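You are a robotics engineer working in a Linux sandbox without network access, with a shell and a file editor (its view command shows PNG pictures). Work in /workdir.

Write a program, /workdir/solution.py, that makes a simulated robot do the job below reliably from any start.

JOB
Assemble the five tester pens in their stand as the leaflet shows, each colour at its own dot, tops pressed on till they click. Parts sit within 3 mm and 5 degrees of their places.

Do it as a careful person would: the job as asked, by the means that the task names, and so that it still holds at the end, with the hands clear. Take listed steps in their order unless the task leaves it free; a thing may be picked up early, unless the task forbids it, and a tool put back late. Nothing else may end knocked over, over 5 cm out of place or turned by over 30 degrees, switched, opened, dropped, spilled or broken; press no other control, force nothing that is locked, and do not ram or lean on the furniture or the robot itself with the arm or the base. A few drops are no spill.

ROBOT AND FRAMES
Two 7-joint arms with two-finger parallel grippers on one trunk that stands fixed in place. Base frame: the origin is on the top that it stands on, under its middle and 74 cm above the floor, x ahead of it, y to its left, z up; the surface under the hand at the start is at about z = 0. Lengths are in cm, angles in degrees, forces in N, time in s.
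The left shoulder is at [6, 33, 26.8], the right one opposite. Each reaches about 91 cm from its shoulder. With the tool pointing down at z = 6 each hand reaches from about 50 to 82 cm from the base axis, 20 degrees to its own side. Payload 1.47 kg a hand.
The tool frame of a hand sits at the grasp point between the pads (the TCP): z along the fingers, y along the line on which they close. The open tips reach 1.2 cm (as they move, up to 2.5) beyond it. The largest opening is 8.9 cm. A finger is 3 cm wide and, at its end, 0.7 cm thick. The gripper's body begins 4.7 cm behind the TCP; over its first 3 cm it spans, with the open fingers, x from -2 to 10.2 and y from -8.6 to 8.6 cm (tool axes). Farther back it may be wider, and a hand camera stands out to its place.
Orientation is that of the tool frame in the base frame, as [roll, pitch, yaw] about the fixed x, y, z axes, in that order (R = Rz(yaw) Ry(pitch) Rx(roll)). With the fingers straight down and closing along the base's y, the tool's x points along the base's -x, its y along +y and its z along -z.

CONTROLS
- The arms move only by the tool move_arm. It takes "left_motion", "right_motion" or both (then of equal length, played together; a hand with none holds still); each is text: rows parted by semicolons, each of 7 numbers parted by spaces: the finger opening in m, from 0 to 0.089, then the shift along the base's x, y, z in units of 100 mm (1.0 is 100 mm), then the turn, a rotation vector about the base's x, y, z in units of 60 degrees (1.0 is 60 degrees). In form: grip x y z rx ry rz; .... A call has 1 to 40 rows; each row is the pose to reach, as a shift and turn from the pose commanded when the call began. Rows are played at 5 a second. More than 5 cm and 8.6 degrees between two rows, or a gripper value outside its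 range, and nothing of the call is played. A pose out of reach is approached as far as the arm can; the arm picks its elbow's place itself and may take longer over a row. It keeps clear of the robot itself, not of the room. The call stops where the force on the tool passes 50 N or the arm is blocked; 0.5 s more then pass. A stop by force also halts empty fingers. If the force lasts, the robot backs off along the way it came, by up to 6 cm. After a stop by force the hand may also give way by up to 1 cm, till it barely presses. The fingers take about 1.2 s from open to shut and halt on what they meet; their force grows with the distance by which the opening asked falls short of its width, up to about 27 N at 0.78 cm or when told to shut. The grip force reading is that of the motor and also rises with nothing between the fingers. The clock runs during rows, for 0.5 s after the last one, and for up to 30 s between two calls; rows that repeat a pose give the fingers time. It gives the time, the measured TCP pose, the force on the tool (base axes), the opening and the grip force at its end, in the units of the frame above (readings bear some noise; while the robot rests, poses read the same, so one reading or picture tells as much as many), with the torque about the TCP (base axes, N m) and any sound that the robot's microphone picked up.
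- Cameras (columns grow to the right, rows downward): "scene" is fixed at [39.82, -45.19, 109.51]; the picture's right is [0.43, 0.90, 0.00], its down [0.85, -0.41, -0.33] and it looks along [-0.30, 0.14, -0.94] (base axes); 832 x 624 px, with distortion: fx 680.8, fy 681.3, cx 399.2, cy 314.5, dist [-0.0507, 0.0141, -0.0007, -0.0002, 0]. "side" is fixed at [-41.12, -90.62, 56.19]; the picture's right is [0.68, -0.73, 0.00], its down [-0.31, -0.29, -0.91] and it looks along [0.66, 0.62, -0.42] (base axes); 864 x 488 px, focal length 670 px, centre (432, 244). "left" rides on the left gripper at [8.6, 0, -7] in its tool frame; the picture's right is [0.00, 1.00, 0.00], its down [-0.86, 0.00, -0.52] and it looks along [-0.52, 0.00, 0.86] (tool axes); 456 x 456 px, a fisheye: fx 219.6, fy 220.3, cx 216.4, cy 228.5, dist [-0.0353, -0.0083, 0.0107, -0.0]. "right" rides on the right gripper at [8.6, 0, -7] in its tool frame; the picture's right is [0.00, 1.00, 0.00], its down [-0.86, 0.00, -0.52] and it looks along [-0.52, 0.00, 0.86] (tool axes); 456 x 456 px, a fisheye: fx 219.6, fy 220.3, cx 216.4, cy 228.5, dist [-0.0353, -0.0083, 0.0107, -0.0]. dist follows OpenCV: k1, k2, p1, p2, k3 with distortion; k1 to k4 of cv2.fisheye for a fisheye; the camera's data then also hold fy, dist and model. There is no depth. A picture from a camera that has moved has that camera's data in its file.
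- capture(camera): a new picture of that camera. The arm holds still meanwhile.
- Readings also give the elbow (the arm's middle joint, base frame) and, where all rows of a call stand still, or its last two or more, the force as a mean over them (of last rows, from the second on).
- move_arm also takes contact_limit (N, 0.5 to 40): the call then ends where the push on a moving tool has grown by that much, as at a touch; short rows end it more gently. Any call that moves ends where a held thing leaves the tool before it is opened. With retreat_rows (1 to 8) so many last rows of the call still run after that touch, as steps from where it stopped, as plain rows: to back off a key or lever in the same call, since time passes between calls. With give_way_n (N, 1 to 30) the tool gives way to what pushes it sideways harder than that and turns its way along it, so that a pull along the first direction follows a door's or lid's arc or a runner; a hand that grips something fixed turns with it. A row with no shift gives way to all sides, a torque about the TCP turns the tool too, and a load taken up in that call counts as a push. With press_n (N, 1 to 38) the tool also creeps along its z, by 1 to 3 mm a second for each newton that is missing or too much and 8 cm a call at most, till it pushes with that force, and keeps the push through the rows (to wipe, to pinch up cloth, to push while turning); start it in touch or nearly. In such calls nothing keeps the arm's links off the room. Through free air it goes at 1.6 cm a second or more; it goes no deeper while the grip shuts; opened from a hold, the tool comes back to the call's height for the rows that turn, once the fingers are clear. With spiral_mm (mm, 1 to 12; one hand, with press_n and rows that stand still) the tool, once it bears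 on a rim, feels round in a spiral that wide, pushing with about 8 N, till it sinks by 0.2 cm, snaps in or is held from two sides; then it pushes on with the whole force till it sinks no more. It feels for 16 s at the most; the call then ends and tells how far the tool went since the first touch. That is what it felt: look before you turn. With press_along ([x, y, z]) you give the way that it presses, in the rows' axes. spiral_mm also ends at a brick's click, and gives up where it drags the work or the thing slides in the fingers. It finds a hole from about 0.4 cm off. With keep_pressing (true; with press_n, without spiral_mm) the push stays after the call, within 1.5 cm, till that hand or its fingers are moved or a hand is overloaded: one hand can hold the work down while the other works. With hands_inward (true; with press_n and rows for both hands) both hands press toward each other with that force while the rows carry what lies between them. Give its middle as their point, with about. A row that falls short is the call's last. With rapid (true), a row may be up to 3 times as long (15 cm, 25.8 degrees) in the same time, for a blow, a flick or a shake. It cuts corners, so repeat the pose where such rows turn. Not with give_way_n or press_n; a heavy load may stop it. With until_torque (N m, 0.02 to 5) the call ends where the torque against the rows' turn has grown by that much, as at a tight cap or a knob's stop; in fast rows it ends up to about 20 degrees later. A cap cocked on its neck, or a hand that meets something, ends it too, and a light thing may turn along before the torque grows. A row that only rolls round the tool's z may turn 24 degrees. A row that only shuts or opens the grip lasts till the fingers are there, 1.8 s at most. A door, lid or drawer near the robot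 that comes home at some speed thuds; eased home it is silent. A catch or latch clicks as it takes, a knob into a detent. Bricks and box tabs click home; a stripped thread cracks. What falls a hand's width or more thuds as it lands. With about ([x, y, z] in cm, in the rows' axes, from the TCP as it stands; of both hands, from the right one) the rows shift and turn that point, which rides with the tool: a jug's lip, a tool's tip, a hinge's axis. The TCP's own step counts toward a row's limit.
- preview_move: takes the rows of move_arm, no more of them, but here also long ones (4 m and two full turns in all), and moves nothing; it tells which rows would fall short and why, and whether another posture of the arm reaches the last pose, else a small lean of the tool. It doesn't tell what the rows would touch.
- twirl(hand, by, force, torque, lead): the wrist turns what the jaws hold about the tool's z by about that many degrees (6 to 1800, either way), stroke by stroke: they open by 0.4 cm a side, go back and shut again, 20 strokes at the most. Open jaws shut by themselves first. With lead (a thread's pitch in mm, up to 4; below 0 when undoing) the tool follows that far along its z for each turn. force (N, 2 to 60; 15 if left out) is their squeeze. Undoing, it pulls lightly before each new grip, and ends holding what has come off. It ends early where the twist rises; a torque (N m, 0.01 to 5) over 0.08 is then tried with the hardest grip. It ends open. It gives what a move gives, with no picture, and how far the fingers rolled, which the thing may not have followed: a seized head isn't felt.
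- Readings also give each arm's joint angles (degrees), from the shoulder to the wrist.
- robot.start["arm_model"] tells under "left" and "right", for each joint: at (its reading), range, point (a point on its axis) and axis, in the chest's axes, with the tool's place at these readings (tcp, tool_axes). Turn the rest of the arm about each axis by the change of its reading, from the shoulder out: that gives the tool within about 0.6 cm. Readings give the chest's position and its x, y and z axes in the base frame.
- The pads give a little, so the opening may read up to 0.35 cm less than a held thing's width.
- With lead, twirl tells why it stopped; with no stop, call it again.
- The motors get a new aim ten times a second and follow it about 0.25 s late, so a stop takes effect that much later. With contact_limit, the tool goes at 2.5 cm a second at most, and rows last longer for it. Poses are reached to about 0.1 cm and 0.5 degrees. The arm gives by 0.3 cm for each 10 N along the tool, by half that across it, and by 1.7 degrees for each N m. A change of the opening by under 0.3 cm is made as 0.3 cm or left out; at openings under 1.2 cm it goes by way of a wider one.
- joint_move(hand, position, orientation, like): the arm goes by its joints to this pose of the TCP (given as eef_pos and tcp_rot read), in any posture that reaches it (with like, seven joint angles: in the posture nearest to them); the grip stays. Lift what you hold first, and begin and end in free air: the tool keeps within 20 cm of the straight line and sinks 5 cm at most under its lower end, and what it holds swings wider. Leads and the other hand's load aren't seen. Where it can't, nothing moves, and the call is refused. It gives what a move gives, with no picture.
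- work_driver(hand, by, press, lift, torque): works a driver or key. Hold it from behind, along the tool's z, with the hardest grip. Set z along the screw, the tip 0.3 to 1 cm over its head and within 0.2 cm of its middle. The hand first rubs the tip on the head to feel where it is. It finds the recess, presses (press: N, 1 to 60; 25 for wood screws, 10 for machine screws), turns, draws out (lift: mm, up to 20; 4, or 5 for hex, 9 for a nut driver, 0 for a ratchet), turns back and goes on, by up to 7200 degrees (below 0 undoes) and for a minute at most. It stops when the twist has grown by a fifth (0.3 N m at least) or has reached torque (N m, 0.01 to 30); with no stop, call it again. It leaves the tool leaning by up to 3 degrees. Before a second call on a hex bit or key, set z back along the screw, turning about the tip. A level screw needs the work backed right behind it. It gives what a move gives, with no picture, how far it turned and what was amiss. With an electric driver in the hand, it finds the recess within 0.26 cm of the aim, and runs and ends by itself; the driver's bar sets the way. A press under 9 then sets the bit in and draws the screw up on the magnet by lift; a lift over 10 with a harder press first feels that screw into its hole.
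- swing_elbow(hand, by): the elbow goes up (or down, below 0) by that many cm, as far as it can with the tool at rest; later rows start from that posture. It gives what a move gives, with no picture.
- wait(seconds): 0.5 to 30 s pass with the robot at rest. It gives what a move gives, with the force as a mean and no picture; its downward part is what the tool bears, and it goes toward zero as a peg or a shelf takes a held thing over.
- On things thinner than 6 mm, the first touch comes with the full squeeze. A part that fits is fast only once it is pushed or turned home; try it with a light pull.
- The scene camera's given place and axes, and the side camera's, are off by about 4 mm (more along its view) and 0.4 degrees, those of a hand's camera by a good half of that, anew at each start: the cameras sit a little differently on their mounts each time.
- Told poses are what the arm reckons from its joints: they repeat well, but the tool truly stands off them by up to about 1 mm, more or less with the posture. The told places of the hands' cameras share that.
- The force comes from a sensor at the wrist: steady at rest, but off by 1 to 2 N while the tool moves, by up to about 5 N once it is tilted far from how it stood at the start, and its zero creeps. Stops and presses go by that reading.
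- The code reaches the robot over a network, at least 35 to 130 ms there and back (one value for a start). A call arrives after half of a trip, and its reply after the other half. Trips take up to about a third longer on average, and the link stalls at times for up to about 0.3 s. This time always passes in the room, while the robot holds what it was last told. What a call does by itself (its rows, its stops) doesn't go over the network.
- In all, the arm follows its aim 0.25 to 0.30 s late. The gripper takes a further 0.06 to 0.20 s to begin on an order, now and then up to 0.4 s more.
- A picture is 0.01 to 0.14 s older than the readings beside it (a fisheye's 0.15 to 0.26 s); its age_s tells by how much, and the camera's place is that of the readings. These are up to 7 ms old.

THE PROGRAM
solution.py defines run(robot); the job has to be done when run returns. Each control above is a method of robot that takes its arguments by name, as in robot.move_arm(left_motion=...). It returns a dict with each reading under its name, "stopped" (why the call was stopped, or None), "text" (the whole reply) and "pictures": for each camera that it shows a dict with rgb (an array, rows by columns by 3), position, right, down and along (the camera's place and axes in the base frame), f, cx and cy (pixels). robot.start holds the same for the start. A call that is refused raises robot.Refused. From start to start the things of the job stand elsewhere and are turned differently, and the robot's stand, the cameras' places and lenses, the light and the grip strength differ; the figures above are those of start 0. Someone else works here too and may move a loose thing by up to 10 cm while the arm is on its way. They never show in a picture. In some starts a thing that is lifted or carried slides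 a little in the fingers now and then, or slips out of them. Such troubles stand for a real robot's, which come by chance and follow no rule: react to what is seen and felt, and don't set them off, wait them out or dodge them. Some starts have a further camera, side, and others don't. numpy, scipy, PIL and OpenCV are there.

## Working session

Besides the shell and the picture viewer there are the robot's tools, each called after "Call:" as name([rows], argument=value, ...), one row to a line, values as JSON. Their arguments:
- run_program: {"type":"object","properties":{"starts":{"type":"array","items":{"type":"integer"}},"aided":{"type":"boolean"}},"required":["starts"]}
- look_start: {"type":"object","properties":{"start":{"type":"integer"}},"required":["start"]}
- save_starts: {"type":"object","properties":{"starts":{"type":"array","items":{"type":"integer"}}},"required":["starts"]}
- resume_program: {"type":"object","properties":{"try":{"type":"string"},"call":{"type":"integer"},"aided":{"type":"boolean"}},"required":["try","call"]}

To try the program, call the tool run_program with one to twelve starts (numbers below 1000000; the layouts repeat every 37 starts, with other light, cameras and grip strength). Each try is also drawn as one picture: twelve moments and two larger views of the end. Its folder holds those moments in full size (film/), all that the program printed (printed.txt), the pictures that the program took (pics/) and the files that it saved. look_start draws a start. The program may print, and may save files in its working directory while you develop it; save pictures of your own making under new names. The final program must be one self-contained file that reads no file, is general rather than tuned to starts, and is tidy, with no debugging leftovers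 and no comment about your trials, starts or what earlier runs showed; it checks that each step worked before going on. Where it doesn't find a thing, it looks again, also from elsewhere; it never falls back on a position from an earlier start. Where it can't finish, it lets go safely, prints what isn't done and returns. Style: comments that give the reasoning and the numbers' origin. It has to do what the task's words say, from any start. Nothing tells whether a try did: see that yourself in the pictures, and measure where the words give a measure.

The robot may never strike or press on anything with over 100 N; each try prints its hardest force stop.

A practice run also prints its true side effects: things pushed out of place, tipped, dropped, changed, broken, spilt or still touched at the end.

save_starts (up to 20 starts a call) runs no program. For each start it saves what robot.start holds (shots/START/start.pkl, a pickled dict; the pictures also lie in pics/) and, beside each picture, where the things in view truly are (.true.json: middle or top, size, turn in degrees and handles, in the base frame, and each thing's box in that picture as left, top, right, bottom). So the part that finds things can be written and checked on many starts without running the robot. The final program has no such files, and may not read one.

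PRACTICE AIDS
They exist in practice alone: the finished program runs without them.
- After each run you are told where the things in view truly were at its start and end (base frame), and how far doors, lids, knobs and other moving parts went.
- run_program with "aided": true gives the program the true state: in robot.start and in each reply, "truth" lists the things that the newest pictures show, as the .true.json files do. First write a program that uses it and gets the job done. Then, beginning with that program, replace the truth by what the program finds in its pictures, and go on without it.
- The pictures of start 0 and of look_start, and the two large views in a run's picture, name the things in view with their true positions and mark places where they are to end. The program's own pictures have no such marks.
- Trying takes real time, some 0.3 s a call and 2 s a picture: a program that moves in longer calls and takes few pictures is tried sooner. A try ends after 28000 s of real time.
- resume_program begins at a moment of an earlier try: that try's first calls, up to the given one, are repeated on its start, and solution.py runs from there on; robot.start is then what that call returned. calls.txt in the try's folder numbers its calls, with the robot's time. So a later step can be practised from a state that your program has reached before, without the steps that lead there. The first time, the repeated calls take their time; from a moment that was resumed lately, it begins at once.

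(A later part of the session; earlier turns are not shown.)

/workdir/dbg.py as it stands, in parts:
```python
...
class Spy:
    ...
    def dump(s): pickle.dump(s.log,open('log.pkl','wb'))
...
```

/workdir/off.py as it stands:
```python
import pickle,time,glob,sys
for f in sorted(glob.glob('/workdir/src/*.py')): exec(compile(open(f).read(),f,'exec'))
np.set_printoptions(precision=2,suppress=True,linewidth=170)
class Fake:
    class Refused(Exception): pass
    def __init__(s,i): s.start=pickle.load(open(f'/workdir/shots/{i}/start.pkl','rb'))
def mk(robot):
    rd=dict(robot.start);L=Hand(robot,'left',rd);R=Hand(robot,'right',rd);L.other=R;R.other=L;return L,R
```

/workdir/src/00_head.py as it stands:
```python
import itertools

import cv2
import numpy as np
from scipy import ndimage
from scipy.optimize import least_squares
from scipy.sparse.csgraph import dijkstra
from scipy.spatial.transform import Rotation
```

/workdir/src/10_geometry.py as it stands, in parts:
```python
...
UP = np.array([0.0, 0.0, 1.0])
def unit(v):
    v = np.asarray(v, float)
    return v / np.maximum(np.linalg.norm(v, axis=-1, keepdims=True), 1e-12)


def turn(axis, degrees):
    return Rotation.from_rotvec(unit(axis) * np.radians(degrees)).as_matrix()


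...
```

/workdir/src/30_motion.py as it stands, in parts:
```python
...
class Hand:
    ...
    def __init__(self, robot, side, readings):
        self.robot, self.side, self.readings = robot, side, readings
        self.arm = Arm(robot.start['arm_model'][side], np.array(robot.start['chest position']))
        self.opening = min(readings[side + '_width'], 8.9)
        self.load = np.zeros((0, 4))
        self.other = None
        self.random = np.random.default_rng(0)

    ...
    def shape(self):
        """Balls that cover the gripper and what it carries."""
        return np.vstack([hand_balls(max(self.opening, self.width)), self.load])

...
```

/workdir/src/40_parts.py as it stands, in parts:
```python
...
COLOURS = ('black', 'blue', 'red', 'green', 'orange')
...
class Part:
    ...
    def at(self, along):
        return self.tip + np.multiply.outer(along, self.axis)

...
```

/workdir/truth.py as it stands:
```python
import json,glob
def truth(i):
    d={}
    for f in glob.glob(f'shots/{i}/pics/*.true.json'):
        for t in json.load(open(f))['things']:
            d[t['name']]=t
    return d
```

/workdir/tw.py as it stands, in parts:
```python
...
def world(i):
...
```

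```bash
cd /workdir && cat > src/60_seeing.py <<'E'
# ---------------------------------------------------------------- pictures

class View:
    """A picture with its camera. `mount` corrects the told camera by a shift and a turn in its own axes."""

    def __init__(self, picture, mount=np.zeros(6), white=1.0):
        self.picture, self.white = picture, white
        told = np.column_stack([picture[name] for name in ('right', 'down', 'along')])
        self.place = picture['position'] + told @ mount[:3]
        self.axes = told @ Rotation.from_rotvec(mount[3:], degrees=True).as_matrix()

    @functools.cached_property
    def rgb(self):
        return (self.picture['rgb'] / self.white).astype(np.float32)

    def project(self, points):
        lens, ray = self.picture, (points - self.place) @ self.axes
        across, k = np.hypot(ray[..., 0], ray[..., 1]) + 1e-9, lens['dist']
        angle = np.arctan2(across, ray[..., 2])
        square = angle ** 2
        bent = angle * (1 + square * (k[0] + square * (k[1] + square * (k[2] + square * k[3]))))
        return ray[..., :2] * (bent / across)[..., None] * [lens['f'], lens['fy']] + [lens['cx'], lens['cy']]

    def sample(self, image, points):
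        pixels = self.project(points).astype(np.float32)
        flat = pixels.reshape(-1, pixels.shape[-2], 2)
        return cv2.remap(image, flat, None, cv2.INTER_LINEAR).reshape(pixels.shape[:-1] + image.shape[2:])


def patch(centre, half_x, half_y, pitch, axes=np.eye(3)):
    """A level grid of points; rows run along y."""
    x, y = (np.arange(-round(half / pitch), round(half / pitch) + 1) * pitch for half in (half_x, half_y))
    return centre + x[:, None, None] * axes[:, 0] + y[None, :, None] * axes[:, 1]
E
sed -i 's/^import itertools/import functools\nimport itertools/' src/00_head.py
cat > data.py <<'E'
from tw import *
import os
RUNS=sorted(glob.glob('runs/022_*'))+['runs/020_start13','runs/020_start24']
def load(r):
    L=pickle.load(open(r+'/log.pkl','rb'));n=int(r.split('start')[1]);Sx,Sy,_,_=world(n%37)
    for l in L: l['pic']=l['pictures'][l['side']]
    return L,np.array([Sx,Sy,0])
E
cat > t9.py <<'E'
from data import *
def disc(view,c):
    for _ in range(3):
        g=patch(c,1.3,1.3,0.05);v=view.sample(view.rgb.min(2) if 0 else view.rgb,g)
        r=np.linalg.norm(g-c,axis=-1);bg=np.median(v[(r>1.05)&(r<1.3)],0);fg=np.median(v[r<0.4],0)
        d=bg-fg;w=np.clip(((bg-v)@d/(d@d)-0.25)*2,0,1)*(r<1.15);c=(g*w[...,None]).sum((0,1))/w.sum()
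    return c,np.sqrt(w.sum()*.0025/np.pi)*2
U=np.arange(2,-3,-1)*4.2
res={}
for r in RUNS:
    L,S=load(r);out=[]
    for side in('left','right'):
        V=[l for l in L if l['tag']=='stand' and l['side']==side]
        obs=[];dia=[]
        for l in V:
            v=View(l['pic']);o=[disc(v,S+[x,u,5.9]) for x in(.75,-2.1) for u in U];obs.append(v.project(np.array([a for a,_ in o])));dia.append([b for _,b in o])
        def pts(p): return p[6:9]+np.array([[x,u*p[11],0] for x in(0,-p[10]) for u in U])@turn(UP,p[9]).T
        def f(p): return np.concatenate([(View(l['pic'],p[:6]).project(pts(p))-o).ravel()/0.2 for l,o in zip(V,obs)]+[p[:3]/.3,p[3:6]/.3,[(p[11]-1)/1e-4]])
        s=least_squares(f,[0,0,0,0,0,0,*(S+[.75,0,5.9]),0,2.85,1]);p=s.x
        print(r[-7:],side[0],len(V),'mount',p[:6],'stand',p[6:9]-S,'yaw %.2f sep %.3f'%tuple(p[9:11]),'rms px %.2f'%(0.2*np.sqrt(np.mean(s.fun[:-7]**2))),'dia',np.mean(dia,0).reshape(2,5).mean(1))
        res[r,side]=p
pickle.dump(res,open('cal.pkl','wb'))
E
python3 t9.py
```

```text
start37 l 4 mount [ 0.03 -0.11 -0.25 -0.08  0.32 -0.15] stand [0.74 0.11 5.92] yaw 0.14 sep 2.802 rms px 0.16 dia [1.29 1.32]
start37 r 4 mount [-0.28  0.07  0.16 -0.01  0.36 -0.14] stand [ 0.77 -0.06  5.99] yaw 0.09 sep 2.799 rms px 0.15 dia [1.34 1.36]
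start44 l 4 mount [-0.03 -0.12 -0.11 -0.23  0.39  0.24] stand [0.85 0.03 5.91] yaw -0.24 sep 2.790 rms px 0.11 dia [1.32 1.34]
start44 r 4 mount [ 0.12 -0.23 -0.29 -0.12  0.3   0.16] stand [ 0.82 -0.05  5.93] yaw 0.16 sep 2.792 rms px 0.17 dia [1.29 1.31]
start51 l 4 mount [-0.15  0.09 -0.07 -0.26  0.12  0.08] stand [0.71 0.06 5.95] yaw 0.08 sep 2.795 rms px 0.13 dia [1.34 1.35]
start51 r 4 mount [-0.08 -0.14 -0.34  0.01 -0.11  0.23] stand [ 0.79 -0.01  5.89] yaw -0.34 sep 2.795 rms px 0.12 dia [1.32 1.33]
start52 l 4 mount [ 0.21 -0.1  -0.01 -0.06  0.18  0.18] stand [0.85 0.05 5.96] yaw -0.55 sep 2.798 rms px 0.12 dia [1.31 1.34]
start52 r 4 mount [ 0.22 -0.02 -0.13 -0.41 -0.14 -0.05] stand [0.82 0.   5.88] yaw -0.02 sep 2.799 rms px 0.18 dia [1.31 1.33]
start54 l 4 mount [ 0.07 -0.17 -0.29 -0.06 -0.01  0.12] stand [ 0.77 -0.05  5.93] yaw -0.16 sep 2.802 rms px 0.12 dia [1.32 1.34]
start54 r 4 mount [-0.19 -0.07 -0.06 -0.08  0.2   0.03] stand [0.84 0.06 5.88] yaw 0.23 sep 2.799 rms px 0.12 dia [1.34 1.35]
start56 l 4 mount [ 0.01  0.25  0.1  -0.17  0.24  0.13] stand [ 0.74 -0.05  5.95] yaw -0.14 sep 2.797 rms px 0.15 dia [1.34 1.36]
start56 r 4 mount [-0.04  0.13  0.24 -0.35  0.09 -0.11] stand [0.83 0.03 5.92] yaw 0.04 sep 2.799 rms px 0.13 dia [1.35 1.37]
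start57 l 4 mount [-0.09  0.13  0.08 -0.3  -0.04  0.48] stand [ 0.73 -0.09  5.98] yaw -0.30 sep 2.780 rms px 0.15 dia [1.31 1.34]
start57 r 4 mount [ 0.08 -0.13  0.16 -0.54  0.17  0.23] stand [0.82 0.01 5.89] yaw -0.21 sep 2.789 rms px 0.14 dia [1.33 1.35]
start62 l 4 mount [ 0.16  0.16  0.03  0.02 -0.17  0.15] stand [ 0.79 -0.04  5.93] yaw -0.09 sep 2.801 rms px 0.13 dia [1.34 1.36]
start62 r 4 mount [ 0.01 -0.1   0.24  0.03  0.38 -0.46] stand [0.85 0.05 5.93] yaw 0.43 sep 2.795 rms px 0.27 dia [1.35 1.37]
start65 l 4 mount [-0.12  0.04 -0.04 -0.26  0.04  0.11] stand [ 0.78 -0.04  5.87] yaw -0.23 sep 2.793 rms px 0.12 dia [1.29 1.32]
start65 r 4 mount [ 0.47  0.38  0.08 -0.01 -0.6   0.57] stand [ 0.75 -0.01  5.93] yaw -0.89 sep 2.776 rms px 0.81 dia [1.34 1.34]
start67 l 4 mount [ 0.24  0.11 -0.02 -0.25  0.18  0.25] stand [ 0.82 -0.09  5.96] yaw -0.12 sep 2.793 rms px 0.11 dia [1.34 1.36]
start67 r 4 mount [ 0.23 -0.13 -0.36 -0.05  0.32 -0.1 ] stand [0.8  0.07 5.9 ] yaw 0.13 sep 2.796 rms px 0.12 dia [1.27 1.3 ]
start69 l 4 mount [ 0.16 -0.03 -0.17 -0.17  0.04  0.15] stand [0.88 0.01 5.94] yaw -0.09 sep 2.794 rms px 0.15 dia [1.32 1.34]
start69 r 4 mount [ 0.19 -0.08 -0.06 -0.26 -0.02 -0.12] stand [0.78 0.05 5.96] yaw -0.01 sep 2.797 rms px 0.13 dia [1.35 1.36]
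start70 l 4 mount [-0.07  0.19  0.38 -0.01 -0.06  0.28] stand [ 0.77 -0.08  5.9 ] yaw -0.24 sep 2.800 rms px 0.12 dia [1.34 1.36]
start70 r 4 mount [ 0.17  0.21  0.55 -0.23  0.17  0.09] stand [0.78 0.03 5.93] yaw 0.13 sep 2.801 rms px 0.15 dia [1.37 1.38]
start13 l 4 mount [-0.28 -0.08 -0.33 -0.07  0.2   0.17] stand [ 0.74 -0.04  5.89] yaw -0.13 sep 2.798 rms px 0.10 dia [1.31 1.32]
start13 r 4 mount [-0.14  0.2   0.11 -0.1   0.39 -0.39] stand [ 0.88 -0.01  5.89] yaw 0.26 sep 2.795 rms px 0.21 dia [1.34 1.34]
start24 l 4 mount [ 0.18  0.04 -0.02  0.44 -0.15  0.17] stand [0.83 0.03 5.95] yaw -0.30 sep 2.803 rms px 0.15 dia [1.28 1.31]
start24 r 4 mount [-0.17 -0.2   0.   -0.16 -0.06  0.18] stand [0.76 0.09 5.92] yaw -0.25 sep 2.798 rms px 0.13 dia [1.34 1.35]
```

```bash
cd /workdir && cat >> data.py <<'E'
CAL=pickle.load(open('cal.pkl','rb'))
def views(r,tags=None):
    L,S=load(r);W={}
    for side in('left','right'):
        l=[l for l in L if l['tag']=='stand' and l['side']==side][0];v=View(l['pic'],CAL[r,side][:6])
        W[side]=np.median(v.sample(v.rgb,patch(S+[2.4,0,5.9],0.5,10,0.25)).reshape(-1,3),0)
    for l in L: l['view']=View(l['pic'],CAL[r,l['side']][:6],W[l['side']])
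    return [l for l in L if tags is None or l['tag'].split()[0] in tags],S
def save(ims,name='v/a.png',gain=230):
    cv2.imwrite(name,np.clip(np.asarray(ims)[...,::-1]*gain,0,255).astype(np.uint8))
E
cat > t9.py <<'E'
from data import *
acc={}
for r in RUNS[:12]:
    if '65' in r: continue
    V,S=views(r,['bay'])
    for name,k,c,hx,hy in(('rack',3,[-3.2,-26,2.5],3,12),('block',3,[4.7,-26,5.4],3,12),('rails',0,[1.1,26,2.5],6.5,12),('b-',4,[1,-36,0.9],10.5,4),('b+',1,[1,36,0.9],10.5,4)):
        v=V[k]['view'];acc.setdefault(name,[]).append(v.sample(v.rgb,patch(S+c,hx,hy,0.04)))
m={k:np.median(v,0) for k,v in acc.items()}
pickle.dump(m,open('fix.pkl','wb'))
left=np.vstack([m['rack'],m['block'],m['rails']]);right=np.hstack([m['b-'],m['b+']])
right=np.vstack([right,np.zeros((len(left)-len(right),right.shape[1],3))])
save(np.hstack([left,right]))
E
python3 t9.py
```

```text
(no output)
```

View /workdir/v/a.png

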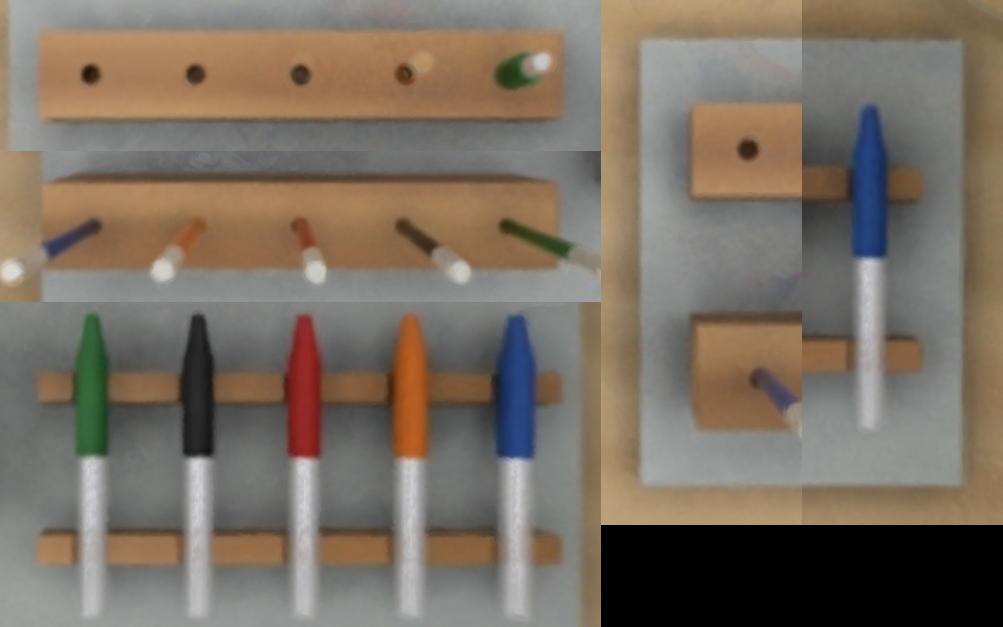

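```bash
cd /workdir && cat > t9.py <<'E'
from data import *
rows=[]
for r in RUNS[:12]:
    V,S=views(r,['bay','tops']);Sx,Sy,fix,parts=world(int(r.split('start')[1])%37);row=[]
    for c in COLOURS:
        p=parts['top',c];best=min(V,key=lambda l:np.linalg.norm(l['view'].place-p.centre))['view']
        row.append(best.sample(best.rgb,patch(p.centre,2.5,2.5,0.05)))
    rows.append(np.vstack(row))
save(np.hstack(rows))
E
python3 t9.py
```

```text
(no output)
```

View /workdir/v/a.png

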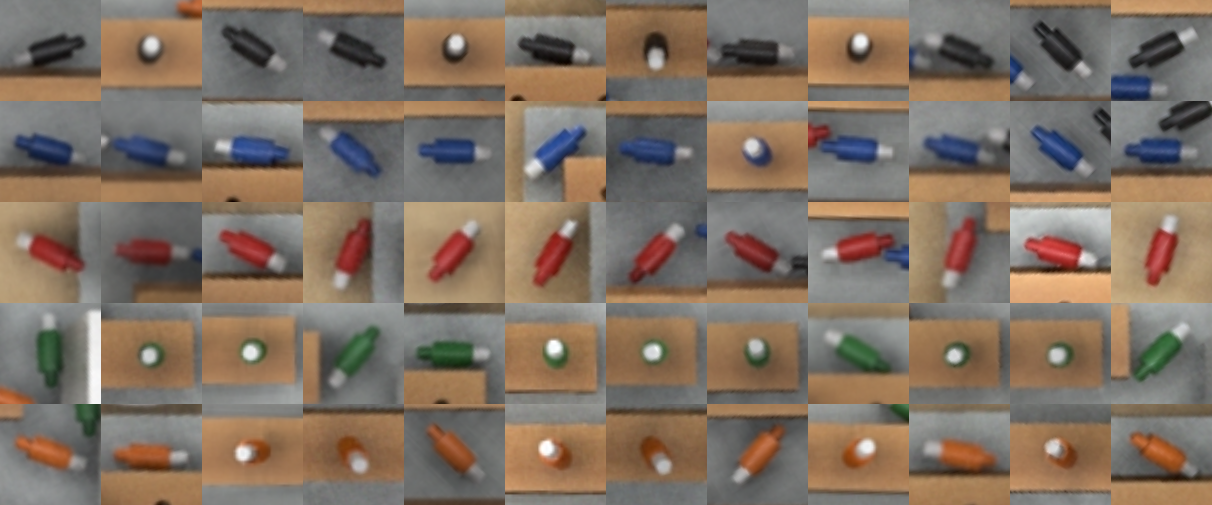

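```bash
cd /workdir && cat > t9.py <<'E'
from data import *
st={}
def add(k,v,r): st.setdefault(k,[]).append(np.median(v.reshape(-1,3),0))
for r in RUNS[:12]:
    V,S=views(r);Sx,Sy,fix,parts=world(int(r.split('start')[1])%37)
    B=[l['view'] for l in V if l['tag']=='bay'];near=lambda p:min(B,key=lambda v:np.linalg.norm(v.place-p))
    for i,c in enumerate(COLOURS):
        p=parts['top',c];v=near(p.centre)
        if not p.upright: add('top '+c,v.sample(v.rgb,patch(p.centre,.3,.3,0.1)),r);add('button',v.sample(v.rgb,patch(p.at(3.2),.1,.1,0.1)),r)
        p=parts['barrel',c];v=near(p.centre);add('barrel '+c,v.sample(v.rgb,patch(p.at(4),1,.3,0.1)),r);add('barrel white',v.sample(v.rgb,patch(p.at(8),1,.3,0.1)),r)
        p=parts['refill',c];v=B[4] if p.centre[1]>Sy-27 else B[2];add('refill '+c,v.sample(v.rgb,p.at(np.linspace(5,7,9))[None]),r)
        v=[l['view'] for l in V if l['tag']=='stand'][0];add('dot '+c,v.sample(v.rgb,patch(S+[-2,8.4-4.2*i,5.9],.3,.3,0.1)),r)
        add('hole',v.sample(v.rgb,patch(S+[.8,8.4-4.2*i,5.9],.3,.3,0.1)),r)
    v=B[3]
    add('rack',v.sample(v.rgb,patch(S+[-4.4,-26,2.5],.3,9,.2)),r);add('block',v.sample(v.rgb,patch(S+[3.5,-26,4.9],.3,9,.2)),r)
    add('blockside',v.sample(v.rgb,patch(S+[2.97,-26,2.5],0,9,.2)),r)
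    add('board',v.sample(v.rgb,patch(S+[1,-26,.9],.3,9,.2)),r);v=B[4];add('table',v.sample(v.rgb,patch(S+[5,-42,0],3,2,.2)),r)
    v=B[0];add('stand',v.sample(v.rgb,patch(S+[2.5,8,5.9],.5,2,.2)),r)
for k in sorted(st):
    a=np.array(st[k]);s=a.sum(1);f=np.column_stack([np.log((a[:,0]+.03)/(a[:,1]+.03)),np.log((a[:,2]+.03)/(a[:,1]+.03)),a.max(1)])
    print('%-14s'%k,np.median(a,0),'lr',np.percentile(f[:,0],[0,50,100]),'lb',np.percentile(f[:,1],[0,50,100]),'max',np.percentile(f[:,2],[0,50,100]))
E
python3 t9.py
```

```text
barrel black   [0.17 0.17 0.18] lr [-0.01  0.    0.02] lb [0.01 0.03 0.04] max [0.15 0.18 0.21]
barrel blue    [0.15 0.28 0.53] lr [-0.55 -0.51 -0.45] lb [0.57 0.59 0.62] max [0.45 0.53 0.62]
barrel green   [0.21 0.43 0.24] lr [-0.67 -0.64 -0.62] lb [-0.58 -0.55 -0.52] max [0.35 0.43 0.51]
barrel orange  [0.71 0.36 0.12] lr [0.62 0.64 0.68] lb [-0.98 -0.9  -0.85] max [0.58 0.71 0.82]
barrel red     [0.58 0.15 0.14] lr [1.15 1.21 1.32] lb [-0.08 -0.05 -0.03] max [0.47 0.58 0.74]
barrel white   [0.77 0.76 0.76] lr [-0.01  0.01  0.02] lb [-0.02  0.01  0.02] max [0.68 0.77 1.1 ]
block          [0.73 0.56 0.39] lr [0.25 0.27 0.28] lb [-0.38 -0.34 -0.33] max [0.63 0.73 0.9 ]
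blockside      [0.38 0.32 0.27] lr [0.13 0.17 0.23] lb [-0.25 -0.16 -0.13] max [0.36 0.38 0.44]
board          [0.54 0.54 0.53] lr [-0.02 -0.01  0.01] lb [-0.03 -0.01 -0.  ] max [0.45 0.54 0.62]
button         [0.58 0.51 0.5 ] lr [-0.49  0.01  1.04] lb [-0.61 -0.01  0.5 ] max [0.15 0.6  0.87]
dot black      [0.21 0.21 0.22] lr [-0.01 -0.    0.01] lb [0.   0.03 0.05] max [0.19 0.22 0.24]
dot blue       [0.25 0.39 0.7 ] lr [-0.46 -0.4  -0.36] lb [0.53 0.57 0.59] max [0.68 0.7  0.74]
dot green      [0.29 0.55 0.32] lr [-0.6  -0.56 -0.54] lb [-0.5  -0.47 -0.45] max [0.51 0.55 0.56]
dot orange     [0.96 0.53 0.27] lr [0.54 0.57 0.59] lb [-0.72 -0.63 -0.6 ] max [0.92 0.96 1.  ]
dot red        [0.78 0.25 0.25] lr [0.98 1.04 1.07] lb [-0.04 -0.02 -0.  ] max [0.74 0.78 0.8 ]
hole           [0.27 0.27 0.26] lr [-0.02  0.01  0.04] lb [-0.06 -0.03  0.03] max [0.19 0.27 0.33]
rack           [0.76 0.58 0.4 ] lr [0.25 0.26 0.29] lb [-0.39 -0.34 -0.33] max [0.63 0.76 0.85]
refill black   [0.17 0.12 0.06] lr [0.22 0.3  0.38] lb [-0.62 -0.43 -0.29] max [0.12 0.17 0.27]
refill blue    [0.17 0.17 0.25] lr [-0.23 -0.06  0.22] lb [-0.16  0.37  0.48] max [0.17 0.25 0.74]
refill green   [0.19 0.26 0.12] lr [-0.53 -0.34 -0.09] lb [-0.81 -0.61 -0.24] max [0.22 0.26 0.42]
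refill orange  [0.54 0.26 0.09] lr [0.35 0.68 0.74] lb [-1.23 -0.95 -0.38] max [0.4  0.54 0.76]
refill red     [0.43 0.13 0.07] lr [0.99 1.05 1.3 ] lb [-0.67 -0.46 -0.31] max [0.33 0.43 0.5 ]
stand          [0.97 0.97 0.97] lr [-0.01 -0.    0.  ] lb [-0.01 -0.   -0.  ] max [0.93 0.97 1.09]
table          [0.79 0.68 0.52] lr [0.13 0.15 0.17] lb [-0.28 -0.26 -0.25] max [0.65 0.79 0.95]
top black      [0.22 0.22 0.22] lr [-0.01  0.01  0.05] lb [-0.03  0.02  0.03] max [0.19 0.22 0.25]
top blue       [0.22 0.31 0.51] lr [-0.39 -0.32 -0.28] lb [0.44 0.5  0.57] max [0.42 0.51 0.66]
top green      [0.27 0.45 0.29] lr [-0.52 -0.48 -0.42] lb [-0.47 -0.46 -0.39] max [0.4  0.45 0.53]
top orange     [0.78 0.43 0.25] lr [0.54 0.57 0.59] lb [-0.63 -0.56 -0.47] max [0.63 0.78 0.92]
top red        [0.63 0.21 0.2 ] lr [0.85 0.98 1.06] lb [-0.07 -0.03  0.  ] max [0.48 0.63 0.79]
```

```bash
cd /workdir && cat > t9.py <<'E'
from data import *
def edge(v,p,d,along,half):
    t=np.arange(-.7,.7,.02);P=p+t[:,None,None]*np.array(d)+np.linspace(-half,half,30)[None,:,None]*np.array(along)
    c=np.median(v.sample(v.rgb,P),1);f=ndimage.gaussian_filter1d(c[:,0]-c[:,2],3,order=1);g=np.abs(f);k=g.argmax();w=np.maximum(g-g[k]/2,0)*(abs(t-t[k])<.25)
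    return p+np.array(d)*(t*w).sum()/w.sum()
X,Y=np.eye(3)[:2]
E={}
for r in RUNS[:12]:
    if '65' in r: continue
    V,S=views(r,['bay','tops','stand','over'])
    for name,p,d,a,h in(('rack-x',[-4.95,-26,2.5],-X,Y,4),('rack+x',[-1.45,-26,2.5],X,Y,4),('rack-y',[-3.2,-36.4,2.5],-Y,X,1.3),('rack+y',[-3.2,-15.5,2.5],Y,X,1.3),
      ('block-x',[2.95,-26,4.9],-X,Y,4),('block+x',[6.5,-26,4.9],X,Y,4),('block-y',[4.7,-36.4,4.9],-Y,X,1.3),('block+y',[4.7,-15.5,4.9],Y,X,1.3),
      ('rail1-x',[-2.55,24,2.5],-X,Y,1),('rail1+x',[-1.35,24,2.5],X,Y,1),('rail2+x',[5.1,24,2.5],X,Y,1),('rail2-x',[3.9,24,2.5],-X,Y,1),('rail+y',[4.5,36.4,2.5],Y,X,.4),('rail-y',[4.5,15.6,2.5],-Y,X,.4),
      ('board-x',[-7.9,-20,.9],-X,Y,3),('board+x',[9.9,-20,.9],X,Y,3),('board-y',[1,-38.4,.9],-Y,X,1),('board+y',[1,38.4,.9],Y,X,3)):
        for l in V:
            v=l['view'];P=S+p;ray=v.place-P
            if np.linalg.norm(ray)>33 or unit(-ray)@v.axes[:,2]<0.7 or ((P-v.place)@v.axes)[1]/np.linalg.norm(ray)>0.35: continue
            sl=ray@d/ray[2]
            if sl>0.02: continue
            E.setdefault(name,[]).append(((edge(v,P,d,a,h)-S)@np.abs(d),sl*np.sum(d),p[2]))
for k,e in E.items():
    e=np.array(e);s=least_squares(lambda p:np.r_[(p[0]-p[1]*e[:,1]-e[:,0])/.05,p[1]/.5],[np.median(e[:,0]),0],loss='soft_l1')
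    print(k,len(e),'pos %.2f z %.2f'%(s.x[0],e[0,2]+s.x[1]),'slopes',np.percentile(e[:,1],[5,95]),'mad %.3f'%(np.median(np.abs(s.fun))*.05))
E
python3 t9.py
```

```text
rack-x 42 pos -5.00 z 2.43 slopes [0.03 0.25] mad 0.042
rack+x 16 pos -1.48 z 2.44 slopes [-0.39 -0.1 ] mad 0.050
rack-y 33 pos -36.47 z 2.50 slopes [0.39 0.88] mad 0.038
rack+y 38 pos -15.49 z 2.49 slopes [-0.5  -0.01] mad 0.032
block+x 47 pos 6.53 z 5.06 slopes [-0.82 -0.28] mad 0.035
block-y 27 pos -36.51 z 4.99 slopes [0.44 0.98] mad 0.076
block+y 37 pos -15.51 z 5.15 slopes [-0.56 -0.01] mad 0.038
rail1-x 22 pos -2.67 z 1.99 slopes [0.12 0.14] mad 0.051
rail2+x 22 pos 5.16 z 2.10 slopes [-0.21 -0.19] mad 0.044
rail+y 15 pos 36.48 z 2.38 slopes [-0.7  -0.18] mad 0.048
rail-y 20 pos 15.47 z 2.43 slopes [0.18 0.71] mad 0.067
board-x 43 pos -8.02 z 0.72 slopes [0.15 0.35] mad 0.044
board+x 40 pos 10.01 z 0.85 slopes [-0.82 -0.37] mad 0.035
board-y 29 pos -38.47 z 0.81 slopes [0.01 0.51] mad 0.033
board+y 20 pos 38.52 z 0.68 slopes [-0.74 -0.25] mad 0.060
```

```bash
cd /workdir && cat > t9.py <<'E'
from data import *
for r in RUNS[:12:2]+RUNS[12:]:
    V,S=views(r);o=[];b=[]
    for l in V[:40 if '020' not in r else 70:1 if '020' not in r else 3]:
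        v=l['view'];g=patch(S+[2.6,0,5.9],.3,10,.3);px=v.project(g);ok=(np.linalg.norm(px-[216,228],axis=-1)<190)&(px[...,1]<260)
        o.append('%s%3d'%(l['side'][0],100*np.median(v.sample(v.rgb,g)[ok][:,1])) if ok.sum()>10 else l['side'][0]+'  -')
        b.append('%4d'%(100*np.median(v.rgb[40:260,100:340,1])))
    print(r[-7:],*o);print('       ',*b)
V,S=views('runs/020_start24')
ims=[V[i]['view'].rgb[:380,60:380] for i in(14,15,16,17,41,42,43,44)]
save(np.vstack([np.hstack(ims[:4]),np.hstack(ims[4:])]))
E
python3 t9.py
```

```text
start37 l 93 l107 l100 l 80 l 92 l100 l 99 l  - r100 r 89 r 94 r 97 r106 r  - r  - l  -
          53   64   60   57   65   67   53   50   68   64   63   66   63   61   62   64
start51 l104 l 91 l 99 l 93 l103 l104 l  - l  - r100 r102 r 89 r 86 r 85 r  - r  - r 93 l109
          67   60   66   65   74   73   59   62   68   71   63   61   60   61   71   62   66
start54 l107 l106 l100 l 82 l 84 l 97 l 99 l  - r100 r 81 r 96 r 94 r100 r  - r  - l  -
          62   63   61   56   59   66   51   50   68   59   66   62   58   58   61   57
start57 l109 l108 l100 l 96 l 92 l 96 l102 l  - r100 r 77 r100 r 90 r 92 r  - r  - r  - l  -
          66   67   67   66   64   61   58   57   65   58   65   63   59   53   65   55   63
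start65 l 97 l111 l100 l 90 l 89 l113 l  - l  - r100 r 93 r105 r106 r113 r102 r  - l  -
          58   71   64   64   60   79   54   56   69   67   67   69   69   63   69   60
start69 l105 l105 l100 l 83 l102 l107 l  - l  - r101 r100 r119 r112 r110 r  - r  - r  - l  -
          66   72   65   61   72   73   60   49   71   66   69   74   68   64   69   74   59
start13 r 94 r 85 r 93 l 96 l  - l  - l  - l108 l 92 l  - l 89 l 75 l  - l 84 l 88 l  - l 67 l 73 l 74
          61   64   62   70   58   56   64   85   59   63   66   69   58   62   67   60   52   64   64
start24 r105 r 83 r103 l 90 l  - l  - l  - l 79 l 62 l  - l  - l 81 l 85 l 72 l 73 l  - l 83 l 77 l 67 l  - l 67 r  -
          66   61   60   69   57   54   51   53   51   62   53   70   65   59   62   60   63   63   62   60   55   59
```

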